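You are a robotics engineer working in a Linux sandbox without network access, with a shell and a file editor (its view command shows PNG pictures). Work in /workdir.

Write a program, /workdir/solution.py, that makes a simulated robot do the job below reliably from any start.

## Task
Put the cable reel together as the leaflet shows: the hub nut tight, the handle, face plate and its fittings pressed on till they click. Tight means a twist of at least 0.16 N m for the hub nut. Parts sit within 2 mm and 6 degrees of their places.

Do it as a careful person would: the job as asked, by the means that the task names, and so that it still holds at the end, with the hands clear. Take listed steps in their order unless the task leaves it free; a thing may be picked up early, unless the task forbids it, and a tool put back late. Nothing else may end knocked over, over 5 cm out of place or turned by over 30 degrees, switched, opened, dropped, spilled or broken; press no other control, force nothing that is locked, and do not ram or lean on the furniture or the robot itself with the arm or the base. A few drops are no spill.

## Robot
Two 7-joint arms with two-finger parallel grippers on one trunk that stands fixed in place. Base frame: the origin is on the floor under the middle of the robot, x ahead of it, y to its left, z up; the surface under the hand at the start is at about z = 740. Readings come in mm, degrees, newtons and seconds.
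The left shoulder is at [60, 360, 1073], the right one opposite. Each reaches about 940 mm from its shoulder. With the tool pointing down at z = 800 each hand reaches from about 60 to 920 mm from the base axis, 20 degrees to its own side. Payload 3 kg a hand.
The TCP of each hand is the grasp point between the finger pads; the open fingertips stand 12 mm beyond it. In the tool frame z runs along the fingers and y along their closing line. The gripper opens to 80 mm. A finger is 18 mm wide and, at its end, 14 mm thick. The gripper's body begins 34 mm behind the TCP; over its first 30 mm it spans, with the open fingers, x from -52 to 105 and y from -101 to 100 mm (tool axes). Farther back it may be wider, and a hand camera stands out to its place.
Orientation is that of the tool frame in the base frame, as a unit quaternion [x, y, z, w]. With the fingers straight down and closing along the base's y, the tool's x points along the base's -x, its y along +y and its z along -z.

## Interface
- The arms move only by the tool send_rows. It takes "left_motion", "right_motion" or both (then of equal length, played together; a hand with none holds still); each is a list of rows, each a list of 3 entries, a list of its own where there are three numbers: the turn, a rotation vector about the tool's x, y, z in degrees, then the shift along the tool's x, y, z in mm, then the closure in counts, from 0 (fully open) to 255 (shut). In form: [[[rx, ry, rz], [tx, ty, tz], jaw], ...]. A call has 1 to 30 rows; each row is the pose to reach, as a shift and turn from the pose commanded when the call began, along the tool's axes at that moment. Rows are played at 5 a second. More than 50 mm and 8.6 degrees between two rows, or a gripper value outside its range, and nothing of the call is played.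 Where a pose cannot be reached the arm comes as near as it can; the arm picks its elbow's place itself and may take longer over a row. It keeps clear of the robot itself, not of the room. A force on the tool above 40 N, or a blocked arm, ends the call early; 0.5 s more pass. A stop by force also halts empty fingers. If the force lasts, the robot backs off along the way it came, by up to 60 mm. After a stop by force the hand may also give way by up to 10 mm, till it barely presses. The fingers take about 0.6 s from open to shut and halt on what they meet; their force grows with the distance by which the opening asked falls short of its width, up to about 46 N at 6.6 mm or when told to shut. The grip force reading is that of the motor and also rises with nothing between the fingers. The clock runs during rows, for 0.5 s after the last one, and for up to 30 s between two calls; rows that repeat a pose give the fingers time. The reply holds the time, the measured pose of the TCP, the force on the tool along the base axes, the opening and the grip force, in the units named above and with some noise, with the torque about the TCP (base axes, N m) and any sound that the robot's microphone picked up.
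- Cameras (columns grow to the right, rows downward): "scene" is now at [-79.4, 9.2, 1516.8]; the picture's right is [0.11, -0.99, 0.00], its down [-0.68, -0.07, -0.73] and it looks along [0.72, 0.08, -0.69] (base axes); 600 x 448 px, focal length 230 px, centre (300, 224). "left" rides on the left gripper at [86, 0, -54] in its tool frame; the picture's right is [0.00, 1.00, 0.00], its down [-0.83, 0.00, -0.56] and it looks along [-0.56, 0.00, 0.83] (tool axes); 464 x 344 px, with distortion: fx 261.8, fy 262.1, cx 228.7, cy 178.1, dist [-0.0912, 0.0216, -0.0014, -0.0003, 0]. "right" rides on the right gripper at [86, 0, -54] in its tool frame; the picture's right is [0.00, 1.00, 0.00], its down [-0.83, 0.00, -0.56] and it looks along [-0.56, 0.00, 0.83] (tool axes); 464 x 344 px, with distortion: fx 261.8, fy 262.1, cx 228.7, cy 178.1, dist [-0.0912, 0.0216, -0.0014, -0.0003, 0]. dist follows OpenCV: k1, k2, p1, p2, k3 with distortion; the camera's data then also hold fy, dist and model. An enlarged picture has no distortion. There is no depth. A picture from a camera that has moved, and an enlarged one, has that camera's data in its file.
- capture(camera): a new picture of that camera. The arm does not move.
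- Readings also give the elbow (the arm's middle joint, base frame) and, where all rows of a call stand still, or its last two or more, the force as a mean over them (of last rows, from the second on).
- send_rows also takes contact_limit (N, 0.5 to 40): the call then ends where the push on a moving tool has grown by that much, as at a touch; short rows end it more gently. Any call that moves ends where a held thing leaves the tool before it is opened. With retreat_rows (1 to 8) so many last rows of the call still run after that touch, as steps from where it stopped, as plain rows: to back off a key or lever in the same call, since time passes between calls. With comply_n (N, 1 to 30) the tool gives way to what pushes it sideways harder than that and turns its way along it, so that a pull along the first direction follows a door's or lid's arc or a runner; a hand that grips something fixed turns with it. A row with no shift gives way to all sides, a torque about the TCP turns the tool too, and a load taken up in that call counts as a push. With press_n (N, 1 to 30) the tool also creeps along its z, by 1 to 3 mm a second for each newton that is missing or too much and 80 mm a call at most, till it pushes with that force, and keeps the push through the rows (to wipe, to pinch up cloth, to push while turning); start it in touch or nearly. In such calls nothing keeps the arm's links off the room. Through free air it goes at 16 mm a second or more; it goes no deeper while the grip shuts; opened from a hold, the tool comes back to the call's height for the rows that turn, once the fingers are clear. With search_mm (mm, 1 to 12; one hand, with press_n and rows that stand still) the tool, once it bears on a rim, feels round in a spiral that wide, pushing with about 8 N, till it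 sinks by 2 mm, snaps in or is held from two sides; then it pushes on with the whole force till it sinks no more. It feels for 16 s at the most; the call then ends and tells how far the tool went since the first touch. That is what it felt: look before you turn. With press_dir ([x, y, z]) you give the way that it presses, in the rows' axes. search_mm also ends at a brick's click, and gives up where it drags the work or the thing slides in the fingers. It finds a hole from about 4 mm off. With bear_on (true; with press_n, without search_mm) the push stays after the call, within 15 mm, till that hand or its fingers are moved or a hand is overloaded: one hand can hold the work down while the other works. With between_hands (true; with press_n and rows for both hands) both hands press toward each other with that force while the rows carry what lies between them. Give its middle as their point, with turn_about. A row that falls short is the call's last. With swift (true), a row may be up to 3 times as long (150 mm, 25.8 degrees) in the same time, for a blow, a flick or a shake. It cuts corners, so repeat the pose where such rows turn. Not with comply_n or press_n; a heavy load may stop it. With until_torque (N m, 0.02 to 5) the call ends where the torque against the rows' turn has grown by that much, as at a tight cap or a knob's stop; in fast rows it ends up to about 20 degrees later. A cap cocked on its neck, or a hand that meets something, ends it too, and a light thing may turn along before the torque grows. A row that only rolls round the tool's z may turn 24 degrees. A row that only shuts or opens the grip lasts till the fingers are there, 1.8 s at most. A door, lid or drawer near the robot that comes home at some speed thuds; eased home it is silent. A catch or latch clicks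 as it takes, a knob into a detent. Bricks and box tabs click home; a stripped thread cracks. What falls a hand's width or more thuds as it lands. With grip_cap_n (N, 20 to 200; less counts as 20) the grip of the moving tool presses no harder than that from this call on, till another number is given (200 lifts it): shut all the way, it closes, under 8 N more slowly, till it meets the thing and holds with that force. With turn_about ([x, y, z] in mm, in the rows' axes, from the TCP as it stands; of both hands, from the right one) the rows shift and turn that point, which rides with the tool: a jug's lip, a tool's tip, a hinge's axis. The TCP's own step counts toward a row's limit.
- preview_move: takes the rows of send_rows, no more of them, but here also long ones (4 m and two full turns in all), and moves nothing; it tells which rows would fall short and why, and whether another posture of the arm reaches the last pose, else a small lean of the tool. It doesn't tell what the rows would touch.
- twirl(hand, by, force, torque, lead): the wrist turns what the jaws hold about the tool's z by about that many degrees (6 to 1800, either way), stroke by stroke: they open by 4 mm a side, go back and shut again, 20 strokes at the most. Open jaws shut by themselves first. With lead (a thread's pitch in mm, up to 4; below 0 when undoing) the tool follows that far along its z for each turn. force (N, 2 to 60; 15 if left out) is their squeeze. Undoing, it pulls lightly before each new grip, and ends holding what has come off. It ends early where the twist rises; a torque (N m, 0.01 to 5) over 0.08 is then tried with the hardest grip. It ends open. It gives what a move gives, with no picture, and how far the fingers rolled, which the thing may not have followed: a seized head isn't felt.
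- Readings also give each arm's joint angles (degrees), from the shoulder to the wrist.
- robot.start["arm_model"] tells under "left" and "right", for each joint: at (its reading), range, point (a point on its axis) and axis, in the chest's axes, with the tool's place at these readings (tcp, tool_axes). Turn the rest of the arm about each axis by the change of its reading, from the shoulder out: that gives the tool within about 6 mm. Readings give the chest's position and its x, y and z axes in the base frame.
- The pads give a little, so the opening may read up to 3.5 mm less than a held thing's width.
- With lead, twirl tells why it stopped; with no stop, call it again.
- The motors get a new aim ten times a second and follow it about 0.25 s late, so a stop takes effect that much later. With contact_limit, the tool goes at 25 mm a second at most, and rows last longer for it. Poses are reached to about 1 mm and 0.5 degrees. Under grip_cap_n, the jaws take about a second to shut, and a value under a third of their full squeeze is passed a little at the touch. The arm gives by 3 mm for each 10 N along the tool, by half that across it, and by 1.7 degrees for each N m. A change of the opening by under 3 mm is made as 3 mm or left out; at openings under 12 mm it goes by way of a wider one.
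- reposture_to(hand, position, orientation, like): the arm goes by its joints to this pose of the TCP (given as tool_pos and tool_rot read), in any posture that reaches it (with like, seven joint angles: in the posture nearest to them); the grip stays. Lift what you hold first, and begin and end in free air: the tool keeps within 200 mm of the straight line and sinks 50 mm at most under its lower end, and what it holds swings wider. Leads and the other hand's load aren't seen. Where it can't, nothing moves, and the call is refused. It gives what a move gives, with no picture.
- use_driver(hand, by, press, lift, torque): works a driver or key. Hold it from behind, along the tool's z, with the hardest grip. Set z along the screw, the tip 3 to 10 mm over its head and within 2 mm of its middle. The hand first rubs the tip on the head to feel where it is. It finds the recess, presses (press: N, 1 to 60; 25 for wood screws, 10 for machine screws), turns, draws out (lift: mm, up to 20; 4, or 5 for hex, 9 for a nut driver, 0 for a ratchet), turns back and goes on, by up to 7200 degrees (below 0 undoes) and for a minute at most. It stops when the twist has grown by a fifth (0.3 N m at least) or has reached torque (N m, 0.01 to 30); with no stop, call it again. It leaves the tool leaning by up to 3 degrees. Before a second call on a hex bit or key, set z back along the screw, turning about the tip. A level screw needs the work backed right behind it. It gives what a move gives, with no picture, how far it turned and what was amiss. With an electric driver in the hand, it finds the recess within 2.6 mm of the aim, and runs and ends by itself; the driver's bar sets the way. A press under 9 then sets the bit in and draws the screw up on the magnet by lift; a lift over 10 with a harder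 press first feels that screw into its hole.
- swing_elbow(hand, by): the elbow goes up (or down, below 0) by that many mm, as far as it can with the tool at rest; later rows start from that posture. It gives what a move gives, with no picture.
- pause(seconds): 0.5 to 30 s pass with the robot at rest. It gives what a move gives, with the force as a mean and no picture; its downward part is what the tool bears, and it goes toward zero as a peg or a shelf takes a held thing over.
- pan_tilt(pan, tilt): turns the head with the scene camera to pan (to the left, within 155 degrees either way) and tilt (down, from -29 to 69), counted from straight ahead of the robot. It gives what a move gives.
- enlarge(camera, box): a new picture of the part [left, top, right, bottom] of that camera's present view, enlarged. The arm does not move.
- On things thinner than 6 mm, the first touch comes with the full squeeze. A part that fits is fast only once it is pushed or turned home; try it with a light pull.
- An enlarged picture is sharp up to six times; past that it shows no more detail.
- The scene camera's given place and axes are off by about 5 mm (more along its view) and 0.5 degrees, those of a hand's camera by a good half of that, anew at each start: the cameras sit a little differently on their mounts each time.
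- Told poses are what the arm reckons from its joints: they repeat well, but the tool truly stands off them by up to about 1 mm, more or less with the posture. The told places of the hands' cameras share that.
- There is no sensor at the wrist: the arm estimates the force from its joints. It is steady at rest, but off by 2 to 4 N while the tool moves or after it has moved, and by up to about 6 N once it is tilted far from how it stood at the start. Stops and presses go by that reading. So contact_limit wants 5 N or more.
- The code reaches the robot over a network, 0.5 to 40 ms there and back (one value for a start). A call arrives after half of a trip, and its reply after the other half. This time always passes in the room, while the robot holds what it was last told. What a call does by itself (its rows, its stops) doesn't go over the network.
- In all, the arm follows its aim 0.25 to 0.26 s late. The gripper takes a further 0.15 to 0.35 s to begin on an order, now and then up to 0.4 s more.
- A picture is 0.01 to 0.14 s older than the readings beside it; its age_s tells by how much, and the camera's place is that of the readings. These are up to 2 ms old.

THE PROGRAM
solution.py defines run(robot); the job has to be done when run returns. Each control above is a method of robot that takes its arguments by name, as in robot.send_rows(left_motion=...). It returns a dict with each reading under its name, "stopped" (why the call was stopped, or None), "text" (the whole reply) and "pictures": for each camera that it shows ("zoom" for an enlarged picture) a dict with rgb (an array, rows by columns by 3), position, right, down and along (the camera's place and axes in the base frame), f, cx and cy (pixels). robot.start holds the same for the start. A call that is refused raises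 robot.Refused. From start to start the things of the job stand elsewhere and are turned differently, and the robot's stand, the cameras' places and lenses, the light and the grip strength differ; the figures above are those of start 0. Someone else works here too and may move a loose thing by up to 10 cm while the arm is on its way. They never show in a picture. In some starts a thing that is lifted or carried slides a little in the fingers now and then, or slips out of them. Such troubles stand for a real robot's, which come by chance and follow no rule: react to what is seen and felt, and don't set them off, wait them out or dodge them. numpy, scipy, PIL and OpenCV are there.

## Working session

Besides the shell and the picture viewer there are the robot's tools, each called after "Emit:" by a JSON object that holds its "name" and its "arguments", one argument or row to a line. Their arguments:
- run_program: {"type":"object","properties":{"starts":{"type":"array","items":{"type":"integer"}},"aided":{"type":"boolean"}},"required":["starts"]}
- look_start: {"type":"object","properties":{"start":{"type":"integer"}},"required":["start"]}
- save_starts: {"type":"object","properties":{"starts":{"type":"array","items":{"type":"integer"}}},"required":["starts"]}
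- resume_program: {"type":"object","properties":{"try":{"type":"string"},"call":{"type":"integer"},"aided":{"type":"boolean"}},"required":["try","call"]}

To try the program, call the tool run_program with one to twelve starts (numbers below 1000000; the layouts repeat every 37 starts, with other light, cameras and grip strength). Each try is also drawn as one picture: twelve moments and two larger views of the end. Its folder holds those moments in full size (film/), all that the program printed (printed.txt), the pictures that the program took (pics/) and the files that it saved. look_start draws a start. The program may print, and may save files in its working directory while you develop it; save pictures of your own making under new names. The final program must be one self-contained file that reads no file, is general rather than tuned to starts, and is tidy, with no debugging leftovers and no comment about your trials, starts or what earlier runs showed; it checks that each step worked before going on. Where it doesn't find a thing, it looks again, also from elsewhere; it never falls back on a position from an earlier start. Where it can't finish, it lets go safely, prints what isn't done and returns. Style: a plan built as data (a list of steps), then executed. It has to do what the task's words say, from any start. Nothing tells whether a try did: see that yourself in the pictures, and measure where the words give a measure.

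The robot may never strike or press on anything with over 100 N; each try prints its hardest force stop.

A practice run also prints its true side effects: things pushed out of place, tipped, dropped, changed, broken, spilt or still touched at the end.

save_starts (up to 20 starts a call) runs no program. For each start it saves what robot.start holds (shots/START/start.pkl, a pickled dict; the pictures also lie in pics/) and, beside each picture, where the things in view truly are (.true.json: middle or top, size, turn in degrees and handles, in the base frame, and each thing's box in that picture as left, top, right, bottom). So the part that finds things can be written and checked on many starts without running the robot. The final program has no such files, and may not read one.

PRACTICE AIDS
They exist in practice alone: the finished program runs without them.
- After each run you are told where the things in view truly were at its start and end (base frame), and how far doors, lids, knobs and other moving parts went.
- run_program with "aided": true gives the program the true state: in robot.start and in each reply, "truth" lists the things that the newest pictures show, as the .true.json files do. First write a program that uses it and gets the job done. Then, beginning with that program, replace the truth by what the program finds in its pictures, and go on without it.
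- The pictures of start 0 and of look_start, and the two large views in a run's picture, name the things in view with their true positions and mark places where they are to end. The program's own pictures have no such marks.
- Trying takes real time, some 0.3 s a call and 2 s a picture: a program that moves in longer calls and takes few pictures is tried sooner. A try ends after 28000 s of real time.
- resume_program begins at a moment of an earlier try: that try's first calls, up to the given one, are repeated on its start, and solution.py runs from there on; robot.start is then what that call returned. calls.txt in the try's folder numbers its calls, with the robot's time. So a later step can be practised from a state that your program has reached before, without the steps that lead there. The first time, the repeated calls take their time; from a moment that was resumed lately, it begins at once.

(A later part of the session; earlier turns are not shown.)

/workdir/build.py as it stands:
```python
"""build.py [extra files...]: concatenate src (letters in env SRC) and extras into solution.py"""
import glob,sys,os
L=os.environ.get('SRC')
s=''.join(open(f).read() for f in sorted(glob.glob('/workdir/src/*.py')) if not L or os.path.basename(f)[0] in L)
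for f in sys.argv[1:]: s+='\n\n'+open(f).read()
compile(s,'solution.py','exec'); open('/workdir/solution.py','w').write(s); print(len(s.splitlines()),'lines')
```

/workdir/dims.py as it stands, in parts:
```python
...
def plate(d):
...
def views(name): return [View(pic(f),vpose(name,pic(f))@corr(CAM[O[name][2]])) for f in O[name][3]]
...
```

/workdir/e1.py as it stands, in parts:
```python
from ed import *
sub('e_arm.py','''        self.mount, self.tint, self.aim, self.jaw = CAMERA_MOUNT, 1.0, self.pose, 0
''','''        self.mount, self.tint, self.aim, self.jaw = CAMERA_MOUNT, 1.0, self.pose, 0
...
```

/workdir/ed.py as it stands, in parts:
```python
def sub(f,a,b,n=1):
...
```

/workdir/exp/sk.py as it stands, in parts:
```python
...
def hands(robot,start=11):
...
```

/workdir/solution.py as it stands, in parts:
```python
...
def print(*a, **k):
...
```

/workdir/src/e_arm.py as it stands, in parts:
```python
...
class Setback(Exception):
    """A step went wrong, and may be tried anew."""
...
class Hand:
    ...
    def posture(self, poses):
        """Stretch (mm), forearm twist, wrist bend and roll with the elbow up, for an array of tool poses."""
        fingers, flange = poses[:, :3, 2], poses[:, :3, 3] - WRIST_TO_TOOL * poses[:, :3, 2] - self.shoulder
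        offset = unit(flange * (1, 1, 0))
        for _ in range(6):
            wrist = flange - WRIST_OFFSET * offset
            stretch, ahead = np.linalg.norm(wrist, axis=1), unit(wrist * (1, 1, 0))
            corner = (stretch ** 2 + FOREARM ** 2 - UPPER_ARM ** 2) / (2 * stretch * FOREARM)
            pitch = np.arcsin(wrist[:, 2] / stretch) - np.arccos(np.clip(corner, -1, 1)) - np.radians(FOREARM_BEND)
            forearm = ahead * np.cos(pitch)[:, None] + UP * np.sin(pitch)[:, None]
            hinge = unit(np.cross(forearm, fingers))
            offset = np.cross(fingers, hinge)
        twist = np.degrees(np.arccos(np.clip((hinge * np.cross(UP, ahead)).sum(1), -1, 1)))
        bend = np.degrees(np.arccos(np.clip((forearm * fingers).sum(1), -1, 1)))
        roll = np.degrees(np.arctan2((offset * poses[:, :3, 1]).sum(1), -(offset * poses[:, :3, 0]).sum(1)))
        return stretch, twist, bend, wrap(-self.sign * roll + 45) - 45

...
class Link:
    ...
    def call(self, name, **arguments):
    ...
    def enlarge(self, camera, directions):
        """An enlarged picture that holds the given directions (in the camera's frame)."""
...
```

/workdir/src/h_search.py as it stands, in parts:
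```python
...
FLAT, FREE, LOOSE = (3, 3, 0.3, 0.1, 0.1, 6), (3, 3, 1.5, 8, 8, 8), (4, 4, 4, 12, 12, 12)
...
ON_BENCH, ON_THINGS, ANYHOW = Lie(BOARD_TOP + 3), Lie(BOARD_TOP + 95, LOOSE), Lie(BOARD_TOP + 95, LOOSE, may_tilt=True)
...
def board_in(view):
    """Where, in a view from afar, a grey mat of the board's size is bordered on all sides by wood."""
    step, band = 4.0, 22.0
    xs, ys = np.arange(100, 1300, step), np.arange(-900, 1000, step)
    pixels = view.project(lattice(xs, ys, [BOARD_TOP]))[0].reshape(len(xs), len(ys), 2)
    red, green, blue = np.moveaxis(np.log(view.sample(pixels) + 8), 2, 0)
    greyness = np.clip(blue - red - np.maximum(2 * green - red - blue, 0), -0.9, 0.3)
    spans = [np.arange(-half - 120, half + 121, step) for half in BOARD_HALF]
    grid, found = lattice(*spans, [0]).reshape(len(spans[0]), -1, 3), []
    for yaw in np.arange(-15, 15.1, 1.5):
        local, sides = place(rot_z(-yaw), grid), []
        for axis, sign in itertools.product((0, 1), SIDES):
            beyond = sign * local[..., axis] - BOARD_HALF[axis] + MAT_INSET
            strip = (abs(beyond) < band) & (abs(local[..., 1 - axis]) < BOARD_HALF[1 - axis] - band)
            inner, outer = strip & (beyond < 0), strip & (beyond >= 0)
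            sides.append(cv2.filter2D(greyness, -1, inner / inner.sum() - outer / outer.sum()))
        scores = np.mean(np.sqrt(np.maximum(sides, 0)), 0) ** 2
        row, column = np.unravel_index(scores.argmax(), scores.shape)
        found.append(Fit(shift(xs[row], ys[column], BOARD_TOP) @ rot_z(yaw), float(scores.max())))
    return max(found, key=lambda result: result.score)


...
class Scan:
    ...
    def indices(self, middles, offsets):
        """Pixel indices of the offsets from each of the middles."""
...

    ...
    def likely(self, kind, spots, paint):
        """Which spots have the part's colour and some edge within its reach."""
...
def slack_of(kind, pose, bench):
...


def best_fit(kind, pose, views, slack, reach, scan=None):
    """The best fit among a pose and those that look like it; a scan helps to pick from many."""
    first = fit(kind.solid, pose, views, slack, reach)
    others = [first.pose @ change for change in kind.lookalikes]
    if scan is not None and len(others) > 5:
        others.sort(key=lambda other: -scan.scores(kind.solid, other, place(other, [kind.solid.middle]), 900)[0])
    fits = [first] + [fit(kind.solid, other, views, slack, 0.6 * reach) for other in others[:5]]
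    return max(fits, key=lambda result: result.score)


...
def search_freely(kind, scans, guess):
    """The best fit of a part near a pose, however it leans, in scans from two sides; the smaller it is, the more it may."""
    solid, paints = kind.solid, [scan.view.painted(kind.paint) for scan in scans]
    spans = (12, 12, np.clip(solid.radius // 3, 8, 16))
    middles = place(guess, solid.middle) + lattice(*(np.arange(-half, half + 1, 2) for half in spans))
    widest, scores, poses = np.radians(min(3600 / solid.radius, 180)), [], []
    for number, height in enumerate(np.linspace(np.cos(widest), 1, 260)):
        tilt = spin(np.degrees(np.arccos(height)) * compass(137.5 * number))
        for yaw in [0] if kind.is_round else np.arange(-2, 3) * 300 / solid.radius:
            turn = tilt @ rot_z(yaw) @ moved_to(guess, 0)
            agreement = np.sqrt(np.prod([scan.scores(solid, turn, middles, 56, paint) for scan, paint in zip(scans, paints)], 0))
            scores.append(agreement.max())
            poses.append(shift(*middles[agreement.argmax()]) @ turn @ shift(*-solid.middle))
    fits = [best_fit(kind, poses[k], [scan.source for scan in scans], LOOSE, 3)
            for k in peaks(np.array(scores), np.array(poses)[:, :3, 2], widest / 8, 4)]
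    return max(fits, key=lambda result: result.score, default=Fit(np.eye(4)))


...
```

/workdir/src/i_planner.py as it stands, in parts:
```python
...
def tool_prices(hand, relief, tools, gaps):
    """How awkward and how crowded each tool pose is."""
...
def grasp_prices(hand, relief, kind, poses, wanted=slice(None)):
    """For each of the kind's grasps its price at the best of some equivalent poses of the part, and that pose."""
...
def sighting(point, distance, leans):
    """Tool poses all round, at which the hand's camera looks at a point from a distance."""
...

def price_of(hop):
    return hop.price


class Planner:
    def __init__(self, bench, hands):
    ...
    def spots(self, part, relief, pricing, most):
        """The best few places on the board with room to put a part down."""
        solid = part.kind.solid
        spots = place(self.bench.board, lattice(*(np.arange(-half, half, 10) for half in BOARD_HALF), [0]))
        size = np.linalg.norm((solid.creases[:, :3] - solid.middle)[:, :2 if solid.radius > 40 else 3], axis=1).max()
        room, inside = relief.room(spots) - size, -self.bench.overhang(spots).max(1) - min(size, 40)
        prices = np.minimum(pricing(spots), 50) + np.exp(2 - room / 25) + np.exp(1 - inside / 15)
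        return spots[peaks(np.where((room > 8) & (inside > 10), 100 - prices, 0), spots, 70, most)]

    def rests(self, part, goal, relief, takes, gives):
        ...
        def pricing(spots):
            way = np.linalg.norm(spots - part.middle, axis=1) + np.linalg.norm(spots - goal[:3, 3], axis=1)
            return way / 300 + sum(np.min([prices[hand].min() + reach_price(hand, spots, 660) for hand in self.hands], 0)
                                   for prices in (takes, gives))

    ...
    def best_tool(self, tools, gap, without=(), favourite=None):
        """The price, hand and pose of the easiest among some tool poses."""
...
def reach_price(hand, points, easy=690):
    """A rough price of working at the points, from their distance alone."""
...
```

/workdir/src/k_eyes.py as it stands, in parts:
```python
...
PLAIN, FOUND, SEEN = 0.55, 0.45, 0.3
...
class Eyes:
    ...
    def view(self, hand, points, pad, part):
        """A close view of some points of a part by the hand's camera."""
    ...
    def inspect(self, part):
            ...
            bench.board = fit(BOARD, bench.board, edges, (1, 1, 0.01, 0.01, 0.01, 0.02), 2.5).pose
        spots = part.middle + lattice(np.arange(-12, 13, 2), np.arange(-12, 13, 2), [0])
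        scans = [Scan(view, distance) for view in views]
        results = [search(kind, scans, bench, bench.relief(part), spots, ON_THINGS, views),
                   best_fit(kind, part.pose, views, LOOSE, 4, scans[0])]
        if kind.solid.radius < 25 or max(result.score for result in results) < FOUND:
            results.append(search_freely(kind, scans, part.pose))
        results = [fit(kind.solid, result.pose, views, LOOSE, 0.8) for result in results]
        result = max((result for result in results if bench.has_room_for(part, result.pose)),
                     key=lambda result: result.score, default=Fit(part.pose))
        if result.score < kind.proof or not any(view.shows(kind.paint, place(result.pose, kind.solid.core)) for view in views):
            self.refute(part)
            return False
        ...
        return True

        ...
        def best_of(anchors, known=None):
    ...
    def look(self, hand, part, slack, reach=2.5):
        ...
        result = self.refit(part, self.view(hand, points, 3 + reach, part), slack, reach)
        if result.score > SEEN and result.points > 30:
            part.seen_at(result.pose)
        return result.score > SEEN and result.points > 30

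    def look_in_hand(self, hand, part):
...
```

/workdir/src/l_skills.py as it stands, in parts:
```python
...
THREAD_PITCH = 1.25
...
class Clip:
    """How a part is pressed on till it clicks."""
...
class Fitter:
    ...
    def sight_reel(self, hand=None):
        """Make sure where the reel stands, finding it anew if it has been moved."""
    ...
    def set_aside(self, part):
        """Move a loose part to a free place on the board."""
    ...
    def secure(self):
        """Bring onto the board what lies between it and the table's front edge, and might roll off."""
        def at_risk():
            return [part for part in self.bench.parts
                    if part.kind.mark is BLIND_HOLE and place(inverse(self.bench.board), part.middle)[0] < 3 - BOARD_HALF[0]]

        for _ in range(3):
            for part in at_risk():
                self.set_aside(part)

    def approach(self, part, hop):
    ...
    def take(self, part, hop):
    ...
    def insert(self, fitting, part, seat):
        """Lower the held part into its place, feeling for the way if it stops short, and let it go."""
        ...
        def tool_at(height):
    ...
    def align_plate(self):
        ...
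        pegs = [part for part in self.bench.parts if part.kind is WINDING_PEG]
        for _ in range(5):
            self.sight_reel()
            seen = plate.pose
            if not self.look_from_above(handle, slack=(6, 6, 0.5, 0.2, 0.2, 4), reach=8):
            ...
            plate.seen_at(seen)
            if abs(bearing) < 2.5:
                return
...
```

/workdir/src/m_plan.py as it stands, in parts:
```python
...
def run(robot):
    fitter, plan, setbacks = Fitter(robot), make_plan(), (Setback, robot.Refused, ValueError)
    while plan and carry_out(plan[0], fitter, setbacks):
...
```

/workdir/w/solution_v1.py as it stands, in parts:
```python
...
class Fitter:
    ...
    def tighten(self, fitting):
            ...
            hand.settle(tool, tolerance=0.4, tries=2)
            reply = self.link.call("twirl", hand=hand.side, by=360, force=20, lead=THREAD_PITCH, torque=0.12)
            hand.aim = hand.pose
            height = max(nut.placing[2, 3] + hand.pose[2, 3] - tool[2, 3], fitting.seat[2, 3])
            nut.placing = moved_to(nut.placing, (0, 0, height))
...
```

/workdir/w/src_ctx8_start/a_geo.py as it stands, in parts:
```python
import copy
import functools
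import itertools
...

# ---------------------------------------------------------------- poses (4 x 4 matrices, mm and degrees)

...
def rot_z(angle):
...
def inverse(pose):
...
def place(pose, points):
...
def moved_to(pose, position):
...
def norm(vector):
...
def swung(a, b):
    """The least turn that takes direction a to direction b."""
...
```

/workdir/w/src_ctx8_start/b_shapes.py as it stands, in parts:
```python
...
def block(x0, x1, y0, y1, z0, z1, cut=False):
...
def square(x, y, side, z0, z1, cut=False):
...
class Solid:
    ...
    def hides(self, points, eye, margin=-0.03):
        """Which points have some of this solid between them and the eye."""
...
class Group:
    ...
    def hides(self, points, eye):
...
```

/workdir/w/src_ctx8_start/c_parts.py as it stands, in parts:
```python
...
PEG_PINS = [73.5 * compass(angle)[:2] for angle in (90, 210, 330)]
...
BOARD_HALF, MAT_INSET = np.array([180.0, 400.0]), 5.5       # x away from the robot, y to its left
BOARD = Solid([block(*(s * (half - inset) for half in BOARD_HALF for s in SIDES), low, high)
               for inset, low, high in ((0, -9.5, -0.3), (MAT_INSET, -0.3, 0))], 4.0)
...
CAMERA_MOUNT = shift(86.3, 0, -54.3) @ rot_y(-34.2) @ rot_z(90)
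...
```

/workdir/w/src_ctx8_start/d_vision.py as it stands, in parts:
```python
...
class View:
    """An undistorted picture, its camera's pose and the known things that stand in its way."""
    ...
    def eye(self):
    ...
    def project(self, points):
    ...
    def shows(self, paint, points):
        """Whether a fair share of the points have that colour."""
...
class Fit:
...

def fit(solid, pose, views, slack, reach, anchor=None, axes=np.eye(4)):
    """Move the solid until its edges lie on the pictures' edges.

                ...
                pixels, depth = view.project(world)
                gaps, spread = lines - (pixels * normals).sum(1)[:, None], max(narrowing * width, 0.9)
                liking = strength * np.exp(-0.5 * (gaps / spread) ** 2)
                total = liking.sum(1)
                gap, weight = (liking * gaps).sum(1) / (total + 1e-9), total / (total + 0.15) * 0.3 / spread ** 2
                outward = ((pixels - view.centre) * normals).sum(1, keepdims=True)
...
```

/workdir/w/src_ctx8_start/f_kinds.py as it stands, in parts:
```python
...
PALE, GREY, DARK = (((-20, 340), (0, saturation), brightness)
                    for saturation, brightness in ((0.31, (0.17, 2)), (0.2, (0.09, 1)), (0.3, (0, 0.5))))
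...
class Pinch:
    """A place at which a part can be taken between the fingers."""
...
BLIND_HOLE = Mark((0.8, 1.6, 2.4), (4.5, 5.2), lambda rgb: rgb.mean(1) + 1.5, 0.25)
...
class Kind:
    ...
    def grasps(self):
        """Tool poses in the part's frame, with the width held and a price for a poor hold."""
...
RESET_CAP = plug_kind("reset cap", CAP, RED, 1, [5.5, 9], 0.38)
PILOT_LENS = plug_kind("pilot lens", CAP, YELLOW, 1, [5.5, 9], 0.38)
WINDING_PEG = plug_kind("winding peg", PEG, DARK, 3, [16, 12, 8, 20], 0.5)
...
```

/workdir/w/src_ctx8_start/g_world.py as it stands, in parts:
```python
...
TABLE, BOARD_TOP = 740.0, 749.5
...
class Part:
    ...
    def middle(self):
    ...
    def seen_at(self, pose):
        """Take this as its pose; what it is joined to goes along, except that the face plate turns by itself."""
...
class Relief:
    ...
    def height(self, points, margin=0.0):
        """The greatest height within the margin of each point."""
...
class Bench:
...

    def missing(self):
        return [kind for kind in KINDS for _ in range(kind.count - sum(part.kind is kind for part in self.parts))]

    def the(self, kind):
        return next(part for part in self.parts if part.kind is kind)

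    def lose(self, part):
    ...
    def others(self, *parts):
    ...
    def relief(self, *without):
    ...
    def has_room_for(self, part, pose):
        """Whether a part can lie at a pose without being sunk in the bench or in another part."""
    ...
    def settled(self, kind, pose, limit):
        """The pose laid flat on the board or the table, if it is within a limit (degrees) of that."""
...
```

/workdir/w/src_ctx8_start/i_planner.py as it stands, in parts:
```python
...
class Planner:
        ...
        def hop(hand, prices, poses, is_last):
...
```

```bash
cd /workdir; grep -n -B14 -A5 "met something" runs/035_start127/dev.log | cut -c1-210 | head -30; echo;  grep -n -B8 -A5 "shut at" runs/035_start128/dev.log | cut -c1-210 | head -20; echo; grep -n -B10 -A6 " 40 N\|force on the tool" runs/035_start89/dev.log | cut -c1-210 | head -30
```

```text
108-[330 t634]   see hub nut  0.72/319 [-6.7 -0.7  1.6] [ 0.2 -0.9 -8.6] v035
109-[333 t638]   see reel shell  0.71/829 [-4.8 -1.3 -0.2] [ 0.   0.  -8.2] v036
110-[336 t643]   see hub nut  0.80/297 [-0.6 -0.3  2. ] [-0.  -0.5 -0.6] v037
111-[336 t643] STEP bring the shell within reach cpu 71
112-[339 t647]   see reel shell  0.73/752 [ 0.3 -0.2  0. ] [-0.   0.  -0.3] v038
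113-[339 t647]  better [713.3 184.7] ('reel shell', 'left', np.float64(0.0), array([593.3, 184.7]), 0)
114-[342 t654]   see reel shell  0.64/616 [-0.1  0.2  0. ] [ 0.1  0.  -0.8] v039
115-[348 t664]   grip 5.3 [-1.   0.1  0.6]
116-[355 t674]   see reel shell  0.71/834 [ 4.1 -1.4 -0.4] [0.  0.  3.8] v040
117-[355 t674] STEP fit the face plate cpu 77
118-[355 t674]  take face plate right price 2.1 last True width 58.5 lean 0 0 [ 760.2 -128.9  761.2] [597.9 183.3 796.7]
119-[359 t684]   see reel shell  0.71/873 [0.5 0.2 0.2] [ 0.  -0.1  0.7] v041
120-[362 t690]   see face plate  0.77/1005 [-0.1 -0.6  0.8] [-0.1 -0.1 -0.1] v042
121-[364 t695]     send_rows r {'contact_limit': 7} stopped in row 6 (right hand): TOUCH  [ 760.5 -129.6  786.5] F [-0.8  0.6  1.4] Mz -0.02 gap 66.0
122:fit the face plate: the fingers met something over the face plate
123-[369 t707]   see reel shell  0.71/850 [-0.4  0.4  0. ] [-0.   0.  -0.3] v043
124-[375 t716]   search face plate things 0s 0.00 [ 0.   0.  12.8] tilt 0 head 0 yaw 0 ['v044', 'v045']
125-[375 t716]   inspected face plate False [ 760.1 -129.6  762. ] [ 760.1 -129.6  762. ] tilt 0
126-[383 t724]   search face plate  1s 0.73 [ 773.3 -184.8  761.6] tilt 0 head -9 yaw -89 []
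127-[383 t724]  take face plate right price 0.8 last True width 58.5 lean 0 0 [ 773.3 -184.8  761.6] [598.  183.9 797. ]

18-[32 t35]   search carrying handle  9s 0.51 [549.4 300.3 757.9] tilt 0 head -70 yaw -75 []
19-[39 t76]   search carrying handle things 0s 0.68 [549.5 301.  758. ] tilt 0 head 55 yaw -75 ['v005', 'v006']
20-[39 t76]   inspected carrying handle True [549.4 300.3 757.9] [549.5 301.  758. ] tilt 0
21-[39 t76] STEP secure parts that lie at the table's edge cpu 60
22-[39 t76] STEP bring the shell within reach cpu 60
23-[43 t81]   see reel shell  0.68/1340 [-0.   1.3  0.8] [-0.  -0.   0.1] v007
24-[43 t81]  better [760.3 -29.4] ('reel shell', 'right', np.float64(0.0), array([700.3, -29.4]), -75)
25-[46 t89]   see reel shell  0.75/1112 [-0.1  0.2  0.2] [ 0. -0. -0.] v008
26:bring the shell within reach: the fingers shut at 0.0 mm on the reel shell, not at 5.0 mm
27-[58 t111]   see reel shell  0.07/1352 [ -1.1 -11.8  -0.3] [-0.   0.1 -3.9] v009
28-[68 t121]   search reel shell  1s 0.53 [769.4  49.5 774.2] tilt 0 head -51 yaw -83 []
29-[71 t126]   see reel shell  0.61/1354 [-0.8  0.6  0.6] [ 0.1 -0.1  0.1] v010
30-[74 t129]   see reel shell  0.61/1355 [ 0.  -0.2  0.1] [ 0.   0.  -0.1] v011
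31-[74 t129]  better [778.   51.1] ('reel shell', 'left', np.float64(0.0), array([718. ,  31.1]), 15)

200-[563 t1043]   grip 12.6 [-0.6  0.5 -0.1]
201-[569 t1052]   see winding peg held 0.96/105 [-0.6  0.1  0.4] [ 0.7  3.  -0. ] v076
202-[570 t1054]   release winding peg [ 589.8 -159.6  762.8] [-2.2 -1.6  3.9]
203-[572 t1057]  take winding peg right price 0.3 last True width 14.0 lean 0 0 [ 589.8 -159.6  761.5] [568.5  58.9 814.2]
204-[575 t1062]   see winding peg  0.76/184 [ 1.1 -0.5 -0.1] [-0.1 -0.1 -2.9] v077
205-[581 t1070]   grip 12.9 [ 0.5  0.4 -0.4]
206-[586 t1076]   see winding peg held 0.66/104 [-0.2 -0.  -0.3] [0.3 0.6 0. ] v078
207-[588 t1078]   see face plate  0.71/1057 [0.7 0.2 0.2] [-0.3 -0.1  0.6] v079
208-[593 t1086]     send_rows r {'contact_limit': 6} stopped in row 5 (right hand): TOUCH  [569.5  59.  838.6] F [ 1.9 -1.2  0.5] Mz 0.13 gap 12.9
209-[594 t1088]     send_rows r {'press_n': 18}   [569.5  59.8 836.3] F [ 0.   0.3 16.3] Mz 0.09 gap 12.9
210:[595 t1088]     send_rows r {'press_n': 30} stopped in row 3 (right hand): the force on the tool passed its limit at 40 N (the readings are from after the stop) ['heard: snap'] [569.5  59.7 832.2] F [ 0.8 -
211-[596 t1090]   release winding peg [ 62.9 -37.6  16. ] [ 0.2 -1.5  4.2]
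212-[601 t1096]   see winding peg  0.74/184 [ 1.6  1.  -0.2] [-0.3  0.2 -0. ] v080
213-[601 t1096] STEP turn the face plate's label toward the handle cpu 148
214-[604 t1100]   see face plate  0.76/1743 [ 0.7  0.8 -0.5] [ 0.2  0.1 -0.6] v081
215-[607 t1106]   see carrying handle  0.70/495 [-0.8 -0.7  0.4] [0.3 0.1 0.3] v082
216-[615 t1120]   see face plate  0.76/1733 [0.3 0.  0.2] [ 0.1 -0.   0.1] v083
```

```bash
cd /workdir; cp -r src w/src_ctx9_start; cat ed.py; python build.py; python - <<'E'
import ast,re,collections
s=open('solution.py').read(); t=ast.parse(s)
words=collections.Counter(re.findall(r'[A-Za-z_]\w*',s))
defs=set()
for n in ast.walk(t):
    if isinstance(n,(ast.FunctionDef,ast.ClassDef)): defs.add(n.name)
    if isinstance(n,ast.Name) and isinstance(n.ctx,ast.Store): defs.add(n.id)
    if isinstance(n,ast.Attribute) and isinstance(n.ctx,ast.Store): defs.add(n.attr)
    if isinstance(n,ast.alias): defs.add((n.asname or n.name).split('.')[0])
print('once:',[d for d in defs if words[d]==1])
# unused locals/args
for f in ast.walk(t):
    if isinstance(f,ast.FunctionDef):
        st={n.id for n in ast.walk(f) if isinstance(n,ast.Name) and isinstance(n.ctx,ast.Store)}|{a.arg for a in f.args.args}
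        ld={n.id for n in ast.walk(f) if isinstance(n,ast.Name) and isinstance(n.ctx,ast.Load)}
        u=st-ld-{'_','self'}
        if u: print('unused in',f.name,u)
top={n.name for n in t.body if isinstance(n,(ast.FunctionDef,ast.ClassDef))}
for f in ast.walk(t):
    if isinstance(f,ast.FunctionDef):
        st={n.id for n in ast.walk(f) if isinstance(n,ast.Name) and isinstance(n.ctx,ast.Store)}|{a.arg for a in f.args.args}
        if st&top: print('shadow in',f.name,st&top)
E
for f in src/*.py; do awk -v f=$f 'length>120{print f":"FNR":"length}' $f; done | wc -l;  for f in src/*.py; do awk -v f=$f 'length>120{print length}' $f; done | sort -n | uniq -c | tr '\n' ' '; which black ruff autopep8 yapf
```

```text
def sub(f,a,b,n=1):
    f=f if '/' in f or f=='dev.py' else 'src/'+f
    s=open(f).read(); assert s.count(a)>=1,(f,a); assert n==0 or s.count(a)==n,(f,a,s.count(a)); open(f,'w').write(s.replace(a,b))
def between(f,a,b,new):
    f=f if '/' in f or f=='dev.py' else 'src/'+f
    s=open(f).read(); i=s.index(a); j=s.index(b,i) if b else len(s); open(f,'w').write(s[:i]+new+s[j:])
2445 lines
once: ['run', 'price_of']
unused in contours {'step', 'eye'}
shadow in fit {'spread'}
shadow in posture {'fingers'}
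40
      6 121       9 122       3 123       3 124       1 125       4 126       2 127       2 128       4 129       2 132       2 133       1 134       1 136 which: no black in (/usr/local/sbin:/usr/local/bin:/usr/sbin:/usr/bin:/sbin:/bin)
which: no ruff in (/usr/local/sbin:/usr/local/bin:/usr/sbin:/usr/bin:/sbin:/bin)
which: no autopep8 in (/usr/local/sbin:/usr/local/bin:/usr/sbin:/usr/bin:/sbin:/bin)
which: no yapf in (/usr/local/sbin:/usr/local/bin:/usr/sbin:/usr/bin:/sbin:/bin)
```

```bash
cd /workdir; for f in src/*.py; do awk -v f=$(basename $f) 'length>120{print f":"FNR":"$0}' $f; done
```

```text
b_shapes.py:177:        return np.any([solid.hides(place(inverse(pose), points), place(inverse(pose), eye)) for solid, pose in self.members], 0)
c_parts.py:40:SOCKET = Solid([square(0, 0, 58.9, 17, 24.3), square(0, 0, 50, 0, 17), block(-2.55, 2.55, 6.5, 15.7, 17, 24.3, cut=True)]
f_kinds.py:105:        fingers_off, sight_off = (np.degrees(np.arccos(abs(poses[:, 2, 2]).clip(0, 1))) for poses in (grasps, grasps @ CAMERA_MOUNT))
f_kinds.py:132:                       [Pinch((0, -17.15, 9), Y_AXIS, 15.7)] + [Pinch((s * 45, 1, 9), X_AXIS, 16, price=3) for s in SIDES],
f_kinds.py:136:NYLON_WASHER = Kind("nylon washer", WASHER, PALE, [Pinch((0, 0, 4), Y_AXIS, 36), Pinch((6, 0, 4), Y_AXIS, 36, price=6)], 2,
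f_kinds.py:139:               [Pinch((0, 0, 11), Y_AXIS, 31.2), Pinch((0, 0, 8), Z_AXIS, 14.25), Pinch((5, 0, 11), Y_AXIS, 31.2, price=8)],
g_world.py:53:        x, y = np.meshgrid(*(c + self.CELL * np.arange(n) for c, n in zip(self.CORNER, self.SHAPE)), indexing="ij", sparse=True)
g_world.py:55:        heights = np.select([behind > 90, behind > 45, (beside > 100) & (y < 0), (abs(x) < BOARD_HALF[0]) & (beside < 0)],
h_search.py:79:    return max((fit(BOARD, seed, views, (5, 5, 0.01, 0.01, 0.01, 0.5), 3) for seed in seeds), key=lambda result: result.score)
h_search.py:93:            profile = [cv2.warpAffine(slope, np.c_[np.eye(2), step * normal], view.size, borderMode=cv2.BORDER_REPLICATE)
h_search.py:127:        columns, rows = (((a[:, k, None] + b[:, k]) * scale + np.float32(self.view.centre[k] + 0.5)).astype(np.int32) for k in (0, 1))
h_search.py:135:        along_x, along_y = (self.view.project(middle + offsets + tangents)[0] - self.view.project(middle + offsets)[0]).T
h_search.py:139:            scores = np.clip(2.2 * paint.take(self.indices(middles, (solid.core - solid.middle) @ turn.T)).mean(1) - 0.9, 0, 1)
h_search.py:156:        spots = self.likely(kind, np.c_[spots[:, :2], np.minimum(relief.height(spots), lie.ceiling) + solid.middle[2]], paint)
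h_search.py:245:    """The best fit of a part near a pose, however it leans, in scans from two sides; the smaller it is, the more it may."""
h_search.py:254:            agreement = np.sqrt(np.prod([scan.scores(solid, turn, middles, 56, paint) for scan, paint in zip(scans, paints)], 0))
i_planner.py:102:        onwards = np.min([[np.min(grasp_prices(hand, relief, kind, rest @ symmetries, np.isfinite(gives[hand]))[0] + gives[hand])
i_planner.py:131:        near = [other for other in self.bench.others(part) if other.root.kind is not REEL_SHELL and distance(other) < 110]
i_planner.py:148:            return np.linalg.norm(spots - part.middle, axis=1) / 100 + np.min([reach_price(hand, spots) for hand in hands], 0)
i_planner.py:165:            return way / 300 + sum(np.min([prices[hand].min() + reach_price(hand, spots, 660) for hand in self.hands], 0)
i_planner.py:229:        prices = np.where(effort == 0, 8.0 * ~is_free + 8.0 * ~is_borne, np.where(is_free & is_borne, 4 + effort, np.inf))
i_planner.py:269:        return [(member, hand, member.kind.grasps[2] + grasp_prices(hand, self.bench.relief(member), member.kind, member.pose[None])[0])
k_eyes.py:8:STATIONS = [(-135, 225, 320), (-90, 110, 290), (-170, 330, 350)]    # of the left hand's surveys, from the board's middle
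k_eyes.py:44:        options = [self.mover.planner.best_tool(sighting((*point[:2], BOARD_TOP), distance, leans), 80, (), self.mover.active)
k_eyes.py:57:                views.append(View(self.link.enlarge(hand.side, np.vstack([local + (9, 9, 0), local - (9, 9, 0)])), CAMERA_MOUNT))
k_eyes.py:71:        for pan, tilt, box in ((5, 46, (130, 97, 470, 351)), (15, 42, (70, 52, 530, 396)), (-10, 50, (70, 52, 530, 396))):
k_eyes.py:102:                is_plain = slack_of(kind, result.pose, bench) is FLAT and result.score > PLAIN and kind is not WINDING_PEG
k_eyes.py:128:        """Where a part may be: in its seat if it was lost near that, around where it was, elsewhere, on top of things."""
k_eyes.py:196:        if result.score < kind.proof or not any(view.shows(kind.paint, place(result.pose, kind.solid.core)) for view in views):
k_eyes.py:201:        part.placing = bench.settled(kind, pose if pose is result.pose else fit(kind.solid, pose, views, LOOSE, 4).pose, 4)
k_eyes.py:216:            best = best_of([moved_to(part.pose, best[0].pose[:3, 3]) @ rot_z(angle) for angle in part.kind.twists], best)
l_skills.py:63:        distance, top = 130 + 1.2 * part.kind.solid.radius, place(part.pose, (*part.kind.solid.middle[:2], part.kind.solid.high[2]))
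l_skills.py:131:                    if part.kind.mark is BLIND_HOLE and place(inverse(self.bench.board), part.middle)[0] < 3 - BOARD_HALF[0]]
l_skills.py:154:            part.seen_at(moved_to(swung(hop.start[:3, 2] * np.sign(hop.start[:3, 2] @ part.pose[:3, 2]), part.pose[:3, 2])
l_skills.py:283:            if not np.isfinite(tool_prices(hand, self.bench.relief(), tool_at(fitting.drop + 1)[None], np.array([hand.gap]))[0]):
l_skills.py:361:        """See that a part sits in its place, from where the hand is, else from afresh; returns its height over the seat."""
l_skills.py:393:            stopped = self.link.call("twirl", hand=hand.side, by=360, force=20, lead=THREAD_PITCH, torque=0.12)["stopped"]
l_skills.py:418:        """The plate turns with the drum: if it has been turned, nudge a peg till its label is toward the handle again."""
m_plan.py:20:    inside = [Fitting(CARRYING_HANDLE, REEL_SHELL, shift(0, -122.4, 16.8), entry=14.5, clip=Clip((0, 15.4, 17), 76, in_hand=False)),
m_plan.py:30:               *(Fitting(WINDING_PEG, FACE_PLATE, shift(*pin, 17), entry=9, snug=7.3, clip=Clip((0, 0, 24), 0)) for pin in PEG_PINS)]
```

```bash
cd /workdir; cat > w/tidy9.py <<'E'
import sys; sys.path.insert(0,'/workdir')
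from ed import sub, between
sub('a_geo.py','import copy\n','''"""Puts the cable reel together as its leaflet shows.

The parts are modelled as solids and found by fitting their edges to the pictures of the hands' cameras. A planner
picks hand and grasp for each carry, with halts on the board where a part has to be turned over or change hands.
Each part is looked at in the fingers, lowered into its place by feel, pressed till it is heard to click, and looked
at again. The plan itself is the list of steps at the end of this file. Lengths are in mm and angles in degrees.
"""

import copy
''')
sub('a_geo.py','poses (4 x 4 matrices, mm and degrees)','poses, as 4 x 4 matrices')
sub('b_shapes.py','''        return np.any([solid.hides(place(inverse(pose), points), place(inverse(pose), eye)) for solid, pose in self.members], 0)''',
'''        return np.any([solid.hides(place(inverse(pose), points), place(inverse(pose), eye))
                       for solid, pose in self.members], 0)''')
sub('c_parts.py','''square(0, 0, 50, 0, 17), block(-2.55''','''square(0, 0, 50, 0, 17),
                block(-2.55''')
sub('d_vision.py','''                gaps, spread = lines - (pixels * normals).sum(1)[:, None], max(narrowing * width, 0.9)
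                liking = strength * np.exp(-0.5 * (gaps / spread) ** 2)''','''                gaps, blur = lines - (pixels * normals).sum(1)[:, None], max(narrowing * width, 0.9)
                liking = strength * np.exp(-0.5 * (gaps / blur) ** 2)''')
sub('d_vision.py','0.3 / spread ** 2','0.3 / blur ** 2')
sub('e_arm.py','fingers, flange = poses','pointing, flange = poses')
sub('e_arm.py','np.cross(forearm, fingers)','np.cross(forearm, pointing)')
sub('e_arm.py','np.cross(fingers, hinge)','np.cross(pointing, hinge)')
sub('e_arm.py','(forearm * fingers)','(forearm * pointing)')
sub('f_kinds.py','''.clip(0, 1))) for poses in (grasps, grasps @ CAMERA_MOUNT))''','''.clip(0, 1)))
                                  for poses in (grasps, grasps @ CAMERA_MOUNT))''')
sub('f_kinds.py','''Y_AXIS, 15.7)] + [Pinch''','''Y_AXIS, 15.7)]
                       + [Pinch''')
sub('f_kinds.py','''WASHER, PALE, [Pinch((0, 0, 4)''','''WASHER, PALE,
                    [Pinch((0, 0, 4)''')
sub('f_kinds.py','''Z_AXIS, 14.25), Pinch((5''','''Z_AXIS, 14.25),
                Pinch((5''')
sub('g_world.py','''        x, y = np.meshgrid(*(c + self.CELL * np.arange(n) for c, n in zip(self.CORNER, self.SHAPE)), indexing="ij", sparse=True)
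''','''        x, y = np.ix_(*(corner + self.CELL * np.arange(count) for corner, count in zip(self.CORNER, self.SHAPE)))
''')
sub('g_world.py','''        heights = np.select([behind > 90, behind > 45, (beside > 100) & (y < 0), (abs(x) < BOARD_HALF[0]) & (beside < 0)],
''','''        is_board = (abs(x) < BOARD_HALF[0]) & (beside < 0)
        heights = np.select([behind > 90, behind > 45, (beside > 100) & (y < 0), is_board],
''')
sub('g_world.py','''    def missing(self):''','''    def missing(self):''')
sub('g_world.py','''        return next(part for part in self.parts if part.kind is kind)
''','''        for part in self.parts:
            if part.kind is kind:
                return part
        raise Setback(f"the place of the {kind.name} isn't known")
''')
sub('d_vision.py','''def fit(solid, pose, views''','''def best_scored(fits):
    return max(fits, key=lambda result: result.score, default=Fit(np.eye(4)))


def fit(solid, pose, views''')
sub('h_search.py','''    return max((fit(BOARD, seed, views, (5, 5, 0.01, 0.01, 0.01, 0.5), 3) for seed in seeds), key=lambda result: result.score)''',
'''    return best_scored(fit(BOARD, seed, views, (5, 5, 0.01, 0.01, 0.01, 0.5), 3) for seed in seeds)''')
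sub('h_search.py','max(found, key=lambda result: result.score)','best_scored(found)',2)
sub('h_search.py','max(fits, key=lambda result: result.score, default=Fit(np.eye(4)))','best_scored(fits)')
sub('h_search.py','max(fits, key=lambda result: result.score)','best_scored(fits)')
sub('h_search.py','''view.size, borderMode=cv2.BORDER_REPLICATE)
                       for step in (-3, -1, 0, 1, 3)]''','''view.size,
                                      borderMode=cv2.BORDER_REPLICATE) for step in (-3, -1, 0, 1, 3)]''')
sub('h_search.py','''.astype(np.int32) for k in (0, 1))''','''.astype(np.int32)
                         for k in (0, 1))''')
sub('h_search.py','''        along_x, along_y = (self.view.project(middle + offsets + tangents)[0] - self.view.project(middle + offsets)[0]).T
''','''        points = middle + offsets
        along_x, along_y = (self.view.project(points + tangents)[0] - self.view.project(points)[0]).T
''')
sub('h_search.py','''            scores = np.clip(2.2 * paint.take(self.indices(middles, (solid.core - solid.middle) @ turn.T)).mean(1) - 0.9, 0, 1)
''','''            painted = paint.take(self.indices(middles, (solid.core - solid.middle) @ turn.T)).mean(1)
            scores = np.clip(2.2 * painted - 0.9, 0, 1)
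''')
sub('h_search.py','''        spots = self.likely(kind, np.c_[spots[:, :2], np.minimum(relief.height(spots), lie.ceiling) + solid.middle[2]], paint)
''','''        heights = np.minimum(relief.height(spots), lie.ceiling) + solid.middle[2]
        spots = self.likely(kind, np.c_[spots[:, :2], heights], paint)
''')
sub('h_search.py','''"""The best fit of a part near a pose, however it leans, in scans from two sides; the smaller it is, the more it may."""''',
'''"""The best fit of a part near a pose, in scans from two sides; the smaller the part, the more it may lean."""''')
sub('h_search.py','''            agreement = np.sqrt(np.prod([scan.scores(solid, turn, middles, 56, paint) for scan, paint in zip(scans, paints)], 0))
''','''            agreement = np.sqrt(np.prod([scan.scores(solid, turn, middles, 56, paint)
                                         for scan, paint in zip(scans, paints)], 0))
''')
sub('i_planner.py','''def price_of(hop):
    return hop.price


''','')
sub('i_planner.py','''        onwards = np.min([[np.min(grasp_prices(hand, relief, kind, rest @ symmetries, np.isfinite(gives[hand]))[0] + gives[hand])
                           for rest in rests] for hand in self.hands], 0)
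''','''        onwards = np.min([[np.min(grasp_prices(hand, relief, kind, rest @ symmetries, np.isfinite(prices))[0] + prices)
                           for rest in rests] for hand, prices in gives.items()], 0)
''')
sub('i_planner.py','''        near = [other for other in self.bench.others(part) if other.root''','''        near = [other for other in self.bench.others(part)
                if other.root''')
sub('i_planner.py','''            return np.linalg.norm(spots - part.middle, axis=1) / 100 + np.min([reach_price(hand, spots) for hand in hands], 0)
''','''            way = np.linalg.norm(spots - part.middle, axis=1)
            return way / 100 + np.min([reach_price(hand, spots) for hand in hands], 0)
''')
sub('i_planner.py','''            return way / 300 + sum(np.min([prices[hand].min() + reach_price(hand, spots, 660) for hand in self.hands], 0)
                                   for prices in (takes, gives))
''','''            reach = {hand: reach_price(hand, spots, 660) for hand in self.hands}
            return way / 300 + sum(np.min([prices[hand].min() + reach[hand] for hand in self.hands], 0)
                                   for prices in (takes, gives))
''')
sub('i_planner.py','''8.0 * ~is_borne, np.where(''','''8.0 * ~is_borne,
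                          np.where(''')
sub('i_planner.py','''        return [(member, hand, member.kind.grasps[2] + grasp_prices(hand, self.bench.relief(member), member.kind, member.pose[None])[0])
''','''        return [(member, hand, member.kind.grasps[2]
                 + grasp_prices(hand, self.bench.relief(member), member.kind, member.pose[None])[0])
''')
sub('k_eyes.py','''STATIONS = [(-135, 225, 320), (-90, 110, 290), (-170, 330, 350)]    # of the left hand's surveys, from the board's middle
''','''# Places of the left hand for a survey, from the board's middle; the right one's lie opposite.
STATIONS = [(-135, 225, 320), (-90, 110, 290), (-170, 330, 350)]
HEAD_VIEWS = [(5, 46, (130, 97, 470, 351)), (15, 42, (70, 52, 530, 396)), (-10, 50, (70, 52, 530, 396))]
''')
sub('k_eyes.py','''in ((5, 46, (130, 97, 470, 351)), (15, 42, (70, 52, 530, 396)), (-10, 50, (70, 52, 530, 396))):''','in HEAD_VIEWS:')
sub('k_eyes.py','''        options = [self.mover.planner.best_tool(sighting((*point[:2], BOARD_TOP), distance, leans), 80, (), self.mover.active)
''','''        spot = (*point[:2], BOARD_TOP)
        options = [self.mover.planner.best_tool(sighting(spot, distance, leans), 80, (), self.mover.active)
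''')
sub('k_eyes.py','''                views.append(View(self.link.enlarge(hand.side, np.vstack([local + (9, 9, 0), local - (9, 9, 0)])), CAMERA_MOUNT))
''','''                picture = self.link.enlarge(hand.side, np.vstack([local + (9, 9, 0), local - (9, 9, 0)]))
                views.append(View(picture, CAMERA_MOUNT))
''')
sub('k_eyes.py','''                is_plain = slack_of(kind, result.pose, bench) is FLAT and result.score > PLAIN and kind is not WINDING_PEG
                found.append(Part(kind, result.pose, is_sure=is_plain and lie is ON_BENCH))
''','''                lies_flat = lie is ON_BENCH and slack_of(kind, result.pose, bench) is FLAT
                is_plain = lies_flat and result.score > PLAIN and kind is not WINDING_PEG
                found.append(Part(kind, result.pose, is_sure=is_plain))
''')
sub('k_eyes.py','''"""Where a part may be: in its seat if it was lost near that, around where it was, elsewhere, on top of things."""''',
'''"""Where a part may be: in its seat if it was lost near that, around where it was, elsewhere, on things."""''')
sub('k_eyes.py','''        result = max((result for result in results if bench.has_room_for(part, result.pose)),
                     key=lambda result: result.score, default=Fit(part.pose))
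        if result.score < kind.proof or not any(view.shows(kind.paint, place(result.pose, kind.solid.core)) for view in views):
''','''        result = best_scored(result for result in results if bench.has_room_for(part, result.pose))
        core = place(result.pose, kind.solid.core)
        if result.score < kind.proof or not any(view.shows(kind.paint, core) for view in views):
''')
sub('k_eyes.py','''        part.placing = bench.settled(kind, pose if pose is result.pose else fit(kind.solid, pose, views, LOOSE, 4).pose, 4)
''','''        if pose is not result.pose:
            pose = fit(kind.solid, pose, views, LOOSE, 4).pose
        part.placing = bench.settled(kind, pose, 4)
''')
sub('k_eyes.py','''            best = best_of([moved_to(part.pose, best[0].pose[:3, 3]) @ rot_z(angle) for angle in part.kind.twists], best)
''','''            centred = moved_to(part.pose, best[0].pose[:3, 3])
            best = best_of([centred @ rot_z(angle) for angle in part.kind.twists], best)
''')
sub('k_eyes.py','''        if result.score > SEEN and result.points > 30:
            part.seen_at(result.pose)
        return result.score > SEEN and result.points > 30
''','''        is_there = result.score > SEEN and result.points > 30
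        if is_there:
            part.seen_at(result.pose)
        return is_there
''')
sub('l_skills.py','''        distance, top = 130 + 1.2 * part.kind.solid.radius, place(part.pose, (*part.kind.solid.middle[:2], part.kind.solid.high[2]))
''','''        solid = part.kind.solid
        distance, top = 130 + 1.2 * solid.radius, place(part.pose, (*solid.middle[:2], solid.high[2]))
''')
sub('l_skills.py','''        def at_risk():
            return [part for part in self.bench.parts
                    if part.kind.mark is BLIND_HOLE and place(inverse(self.bench.board), part.middle)[0] < 3 - BOARD_HALF[0]]

        for _ in range(3):
            for part in at_risk():
                self.set_aside(part)
''','''        def is_at_risk(part):
            is_in_front = place(inverse(self.bench.board), part.middle)[0] < 3 - BOARD_HALF[0]
            return is_in_front and part.kind in (RESET_CAP, PILOT_LENS, WINDING_PEG)

        for _ in range(3):
            for part in list(filter(is_at_risk, self.bench.parts)):
                self.set_aside(part)
''')
sub('l_skills.py','''            part.seen_at(moved_to(swung(hop.start[:3, 2] * np.sign(hop.start[:3, 2] @ part.pose[:3, 2]), part.pose[:3, 2])
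                                  @ hop.start @ hop.grasp @ inverse(grasp), part.pose[:3, 3]))
''','''            planned, seen = hop.start[:3, 2], part.pose[:3, 2]
            swing = swung(planned * np.sign(planned @ seen), seen)
            part.seen_at(moved_to(swing @ hop.start @ hop.grasp @ inverse(grasp), part.pose[:3, 3]))
''')
sub('l_skills.py','''            if not np.isfinite(tool_prices(hand, self.bench.relief(), tool_at(fitting.drop + 1)[None], np.array([hand.gap]))[0]):
''','''            lowered = tool_at(fitting.drop + 1)
            if not np.isfinite(tool_prices(hand, self.bench.relief(), lowered[None], np.array([hand.gap]))[0]):
''')
sub('l_skills.py','''"""See that a part sits in its place, from where the hand is, else from afresh; returns its height over the seat."""''',
'''"""See that a part sits in its place, from other sides too if need be; returns its height over the seat."""''')
sub('l_skills.py','''            stopped = self.link.call("twirl", hand=hand.side, by=360, force=20, lead=THREAD_PITCH, torque=0.12)["stopped"]
            hand.aim = hand.pose
''','''            reply = self.link.call("twirl", hand=hand.side, by=360, force=20, lead=THREAD_PITCH, torque=0.12)
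            stopped, hand.aim = reply["stopped"], hand.pose
''')
sub('l_skills.py','''"""The plate turns with the drum: if it has been turned, nudge a peg till its label is toward the handle again."""''',
'''"""The plate turns with the drum: if it has strayed, nudge a peg till its label is toward the handle again."""''')
sub('l_skills.py','''        for _ in range(5):
            self.sight_reel()
            seen = plate.pose''','''        for tolerance in (1.5, 1.5, 2, 3, 4):
            self.sight_reel()
            seen = plate.pose''')
sub('l_skills.py','abs(bearing) < 2.5','abs(bearing) < tolerance')
sub('m_plan.py','''entry=14.5, clip=Clip(''','''entry=14.5,
                      clip=Clip(''')
sub('m_plan.py','''clip=Clip((0, 0, 24), 0)) for pin in PEG_PINS)]''','''clip=Clip((0, 0, 24), 0))
                 for pin in PEG_PINS)]''')
sub('m_plan.py','(Setback, robot.Refused, ValueError)','(Setback, robot.Refused, ValueError, LookupError)')
E
python w/tidy9.py && python build.py; awk 'length>120{print FNR": "$0}' solution.py; grep -n "^[A-Z_, ]* = " src/k_eyes.py; cat t5.py | head -30
```

```text
2487 lines
6:PLAIN, FOUND, SEEN = 0.55, 0.45, 0.3
7:TILES = [(left, top, left + 232, top + 172) for left in (0, 116, 232) for top in (0, 110)]
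9:STATIONS = [(-135, 225, 320), (-90, 110, 290), (-170, 330, 350)]
10:HEAD_VIEWS = [(5, 46, (130, 97, 470, 351)), (15, 42, (70, 52, 530, 396)), (-10, 50, (70, 52, 530, 396))]
"""offline survey regression on dumped panoramas: t5.py [-k kind] dirs"""
import sys,time,glob,re,json,numpy as np,cv2,dv
cv2.setNumThreads(1)
g=dv.load(); globals().update(g); np.set_printoptions(suppress=True,linewidth=200,precision=1)
args=sys.argv[1:]; only=None
if args[0]=='-k': only=args[1]; args=args[2:]
for d in args:
    n=int(d.split('start')[1])%37; T=[t for f in glob.glob(f'shots/{n}/pics/*.true.json') for t in json.load(open(f))['things']]
    ps=sorted(glob.glob(d+'/d*_pano.pkl'))[:2]; old=dv.dumped(g,sorted(glob.glob(d+'/d*_view.pkl'))[0])[1]
    b=Bench(); b.board=dv.dumped(g,sorted(glob.glob(d+'/d*_view.pkl'))[0])[1].board; e=Eyes(None,b,None); views=[dv.dumped(g,p)[0] for p in ps]; t=time.process_time(); sc=[]
    if only: b.parts=[p for p in old.parts if KINDS.index(p.kind)<min(k for k,x in enumerate(KINDS) if only in x.name)]
    s0=g['search']
    def s1(*a,**k):
        r=s0(*a,**k); m=place(r.pose,a[0].solid.middle); err=min([norm(m-t['centre']) for t in T if t['name']==a[0].name]+[99])
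        if r.score<0.6 or err>4.5 or only: sc.append(f'{a[0].name.split()[1][:4]} {r.score:.2f} err {err:.0f} tilt {tilt_of(r.pose):.0f}')
        return r
    g['search']=s1; e.take_stock(views,[k for k in b.missing() if not only or only in k.name]); g['search']=s0
    print(d[5:],f'{time.process_time()-t:.0f}s',sc,flush=True)
```

Emit:
{"name": "run_program", "arguments": {
  "starts": [151,154]
}}

```text
start 151: the program ran to its end; ended at 1039 s after 553 calls; force stops 0; side effects: none; picture: runs/036_start151/film.png
truly, at the start (base frame, mm): reel shell middle [664.0, 79.0, 775.0], turned -73.0 degrees; lead guide middle [485.0, 285.0, 770.0], turned -90.0 degrees; nylon washer middle [445.0, 216.0, 753.0], turned -5.0 degrees; nylon washer middle [417.0, 109.0, 752.0], turned 95.0 degrees; winding drum middle [679.0, 371.0, 768.0], turned 18.0 degrees; carrying handle middle [513.0, 457.0, 758.0], turned 101.0 degrees; hub nut middle [461.0, 38.0, 756.0], turned 95.0 degrees; face plate middle [660.0, -180.0, 762.0], turned -90.0 degrees; socket module middle [445.0, -32.0, 761.0], turned -63.0 degrees; reset cap middle [510.0, -77.0, 754.0], turned 147.0 degrees; pilot lens middle [577.0, -317.0, 754.0], turned 80.0 degrees; winding peg middle [438.0, -175.0, 756.0], turned 164.0 degrees; winding peg middle [516.0, -284.0, 756.0], turned 165.0 degrees; winding peg middle [460.0, -284.0, 761.0], turned -90.0 degrees; grey work board middle [600.0, 70.0, 744.0], turned -90.0 degrees; lifeboat middle [575.0, -480.0, 746.0], turned -90.0 degrees
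truly, at the end (base frame, mm): reel shell middle [666.0, 81.0, 775.0], turned -75.0 degrees; lead guide middle [698.0, -4.0, 779.0], turned 105.0 degrees; winding drum middle [675.0, 83.0, 785.0], turned -7.0 degrees; carrying handle middle [556.0, 51.0, 775.0], turned -75.0 degrees; face plate middle [675.0, 83.0, 810.0], turned -75.0 degrees; socket module middle [675.0, 83.0, 818.0], turned -75.0 degrees; reset cap middle [683.0, 138.0, 820.0], turned 122.0 degrees; pilot lens middle [709.0, 41.0, 820.0], turned 47.0 degrees; winding peg middle [656.0, 13.0, 827.0], turned -117.0 degrees; winding peg middle [745.0, 103.0, 827.0], turned -49.0 degrees; lifeboat middle [575.0, -480.0, 746.0], turned -90.0 degrees; lifeboat middle [575.0, -550.0, 746.0], turned -90.0 degrees; radar mast middle [575.0, -620.0, 758.0], turned -90.0 degrees; cabin block middle [675.0, -485.0, 747.0], turned -90.0 degrees
The cable reel is put together.

start 154: the program ran to its end; ended at 1169 s after 658 calls; force stops 0; side effects: none; picture: runs/036_start154/film.png
truly, at the start (base frame, mm): reel shell middle [709.0, 124.0, 775.0], turned -150.0 degrees; lead guide middle [474.0, 234.0, 770.0], turned -165.0 degrees; nylon washer middle [479.0, 359.0, 753.0], turned 8.0 degrees; nylon washer middle [467.0, 112.0, 752.0], turned 144.0 degrees; winding drum middle [729.0, 400.0, 768.0], turned -27.0 degrees; carrying handle middle [549.0, 454.0, 758.0], turned 127.0 degrees; hub nut middle [463.0, -157.0, 753.0], turned -176.0 degrees; face plate middle [710.0, -180.0, 762.0], turned -90.0 degrees; socket module middle [485.0, -92.0, 761.0], turned -172.0 degrees; reset cap middle [621.0, -61.0, 754.0], turned 135.0 degrees; pilot lens middle [549.0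, -204.0, 754.0], turned -136.0 degrees; winding peg middle [455.0, 53.0, 747.0], turned -172.0 degrees; winding peg middle [639.0, -320.0, 756.0], turned 107.0 degrees; winding peg middle [517.0, -275.0, 756.0], turned 126.0 degrees; grey work board middle [650.0, 70.0, 744.0], turned -90.0 degrees; lifeboat middle [625.0, -480.0, 746.0], turned -90.0 degrees
truly, at the end (base frame, mm): reel shell middle [708.0, 123.0, 775.0], turned -152.0 degrees; lead guide middle [634.0, 72.0, 779.0], turned -152.0 degrees; nylon washer middle [712.0, 115.0, 762.0], turned -16.0 degrees; nylon washer middle [713.0, 114.0, 779.0], turned 101.0 degrees; winding drum middle [712.0, 114.0, 785.0], turned -57.0 degrees; carrying handle middle [655.0, 223.0, 775.0], turned -152.0 degrees; face plate middle [712.0, 114.0, 810.0], turned -152.0 degrees; socket module middle [712.0, 114.0, 818.0], turned -152.0 degrees; reset cap middle [767.0, 118.0, 820.0], turned -153.0 degrees; pilot lens middle [679.0, 71.0, 820.0], turned -60.0 degrees; winding peg middle [747.0, 50.0, 827.0], turned -62.0 degrees; winding peg middle [639.0, 117.0, 827.0], turned -44.0 degrees; winding peg middle [751.0, 176.0, 827.0], turned -106.0 degrees; lifeboat middle [625.0, -480.0, 746.0], turned -90.0 degrees; lifeboat middle [625.0, -550.0, 746.0], turned -90.0 degrees; radar mast middle [625.0, -620.0, 758.0], turned -90.0 degrees
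The cable reel is put together.
```

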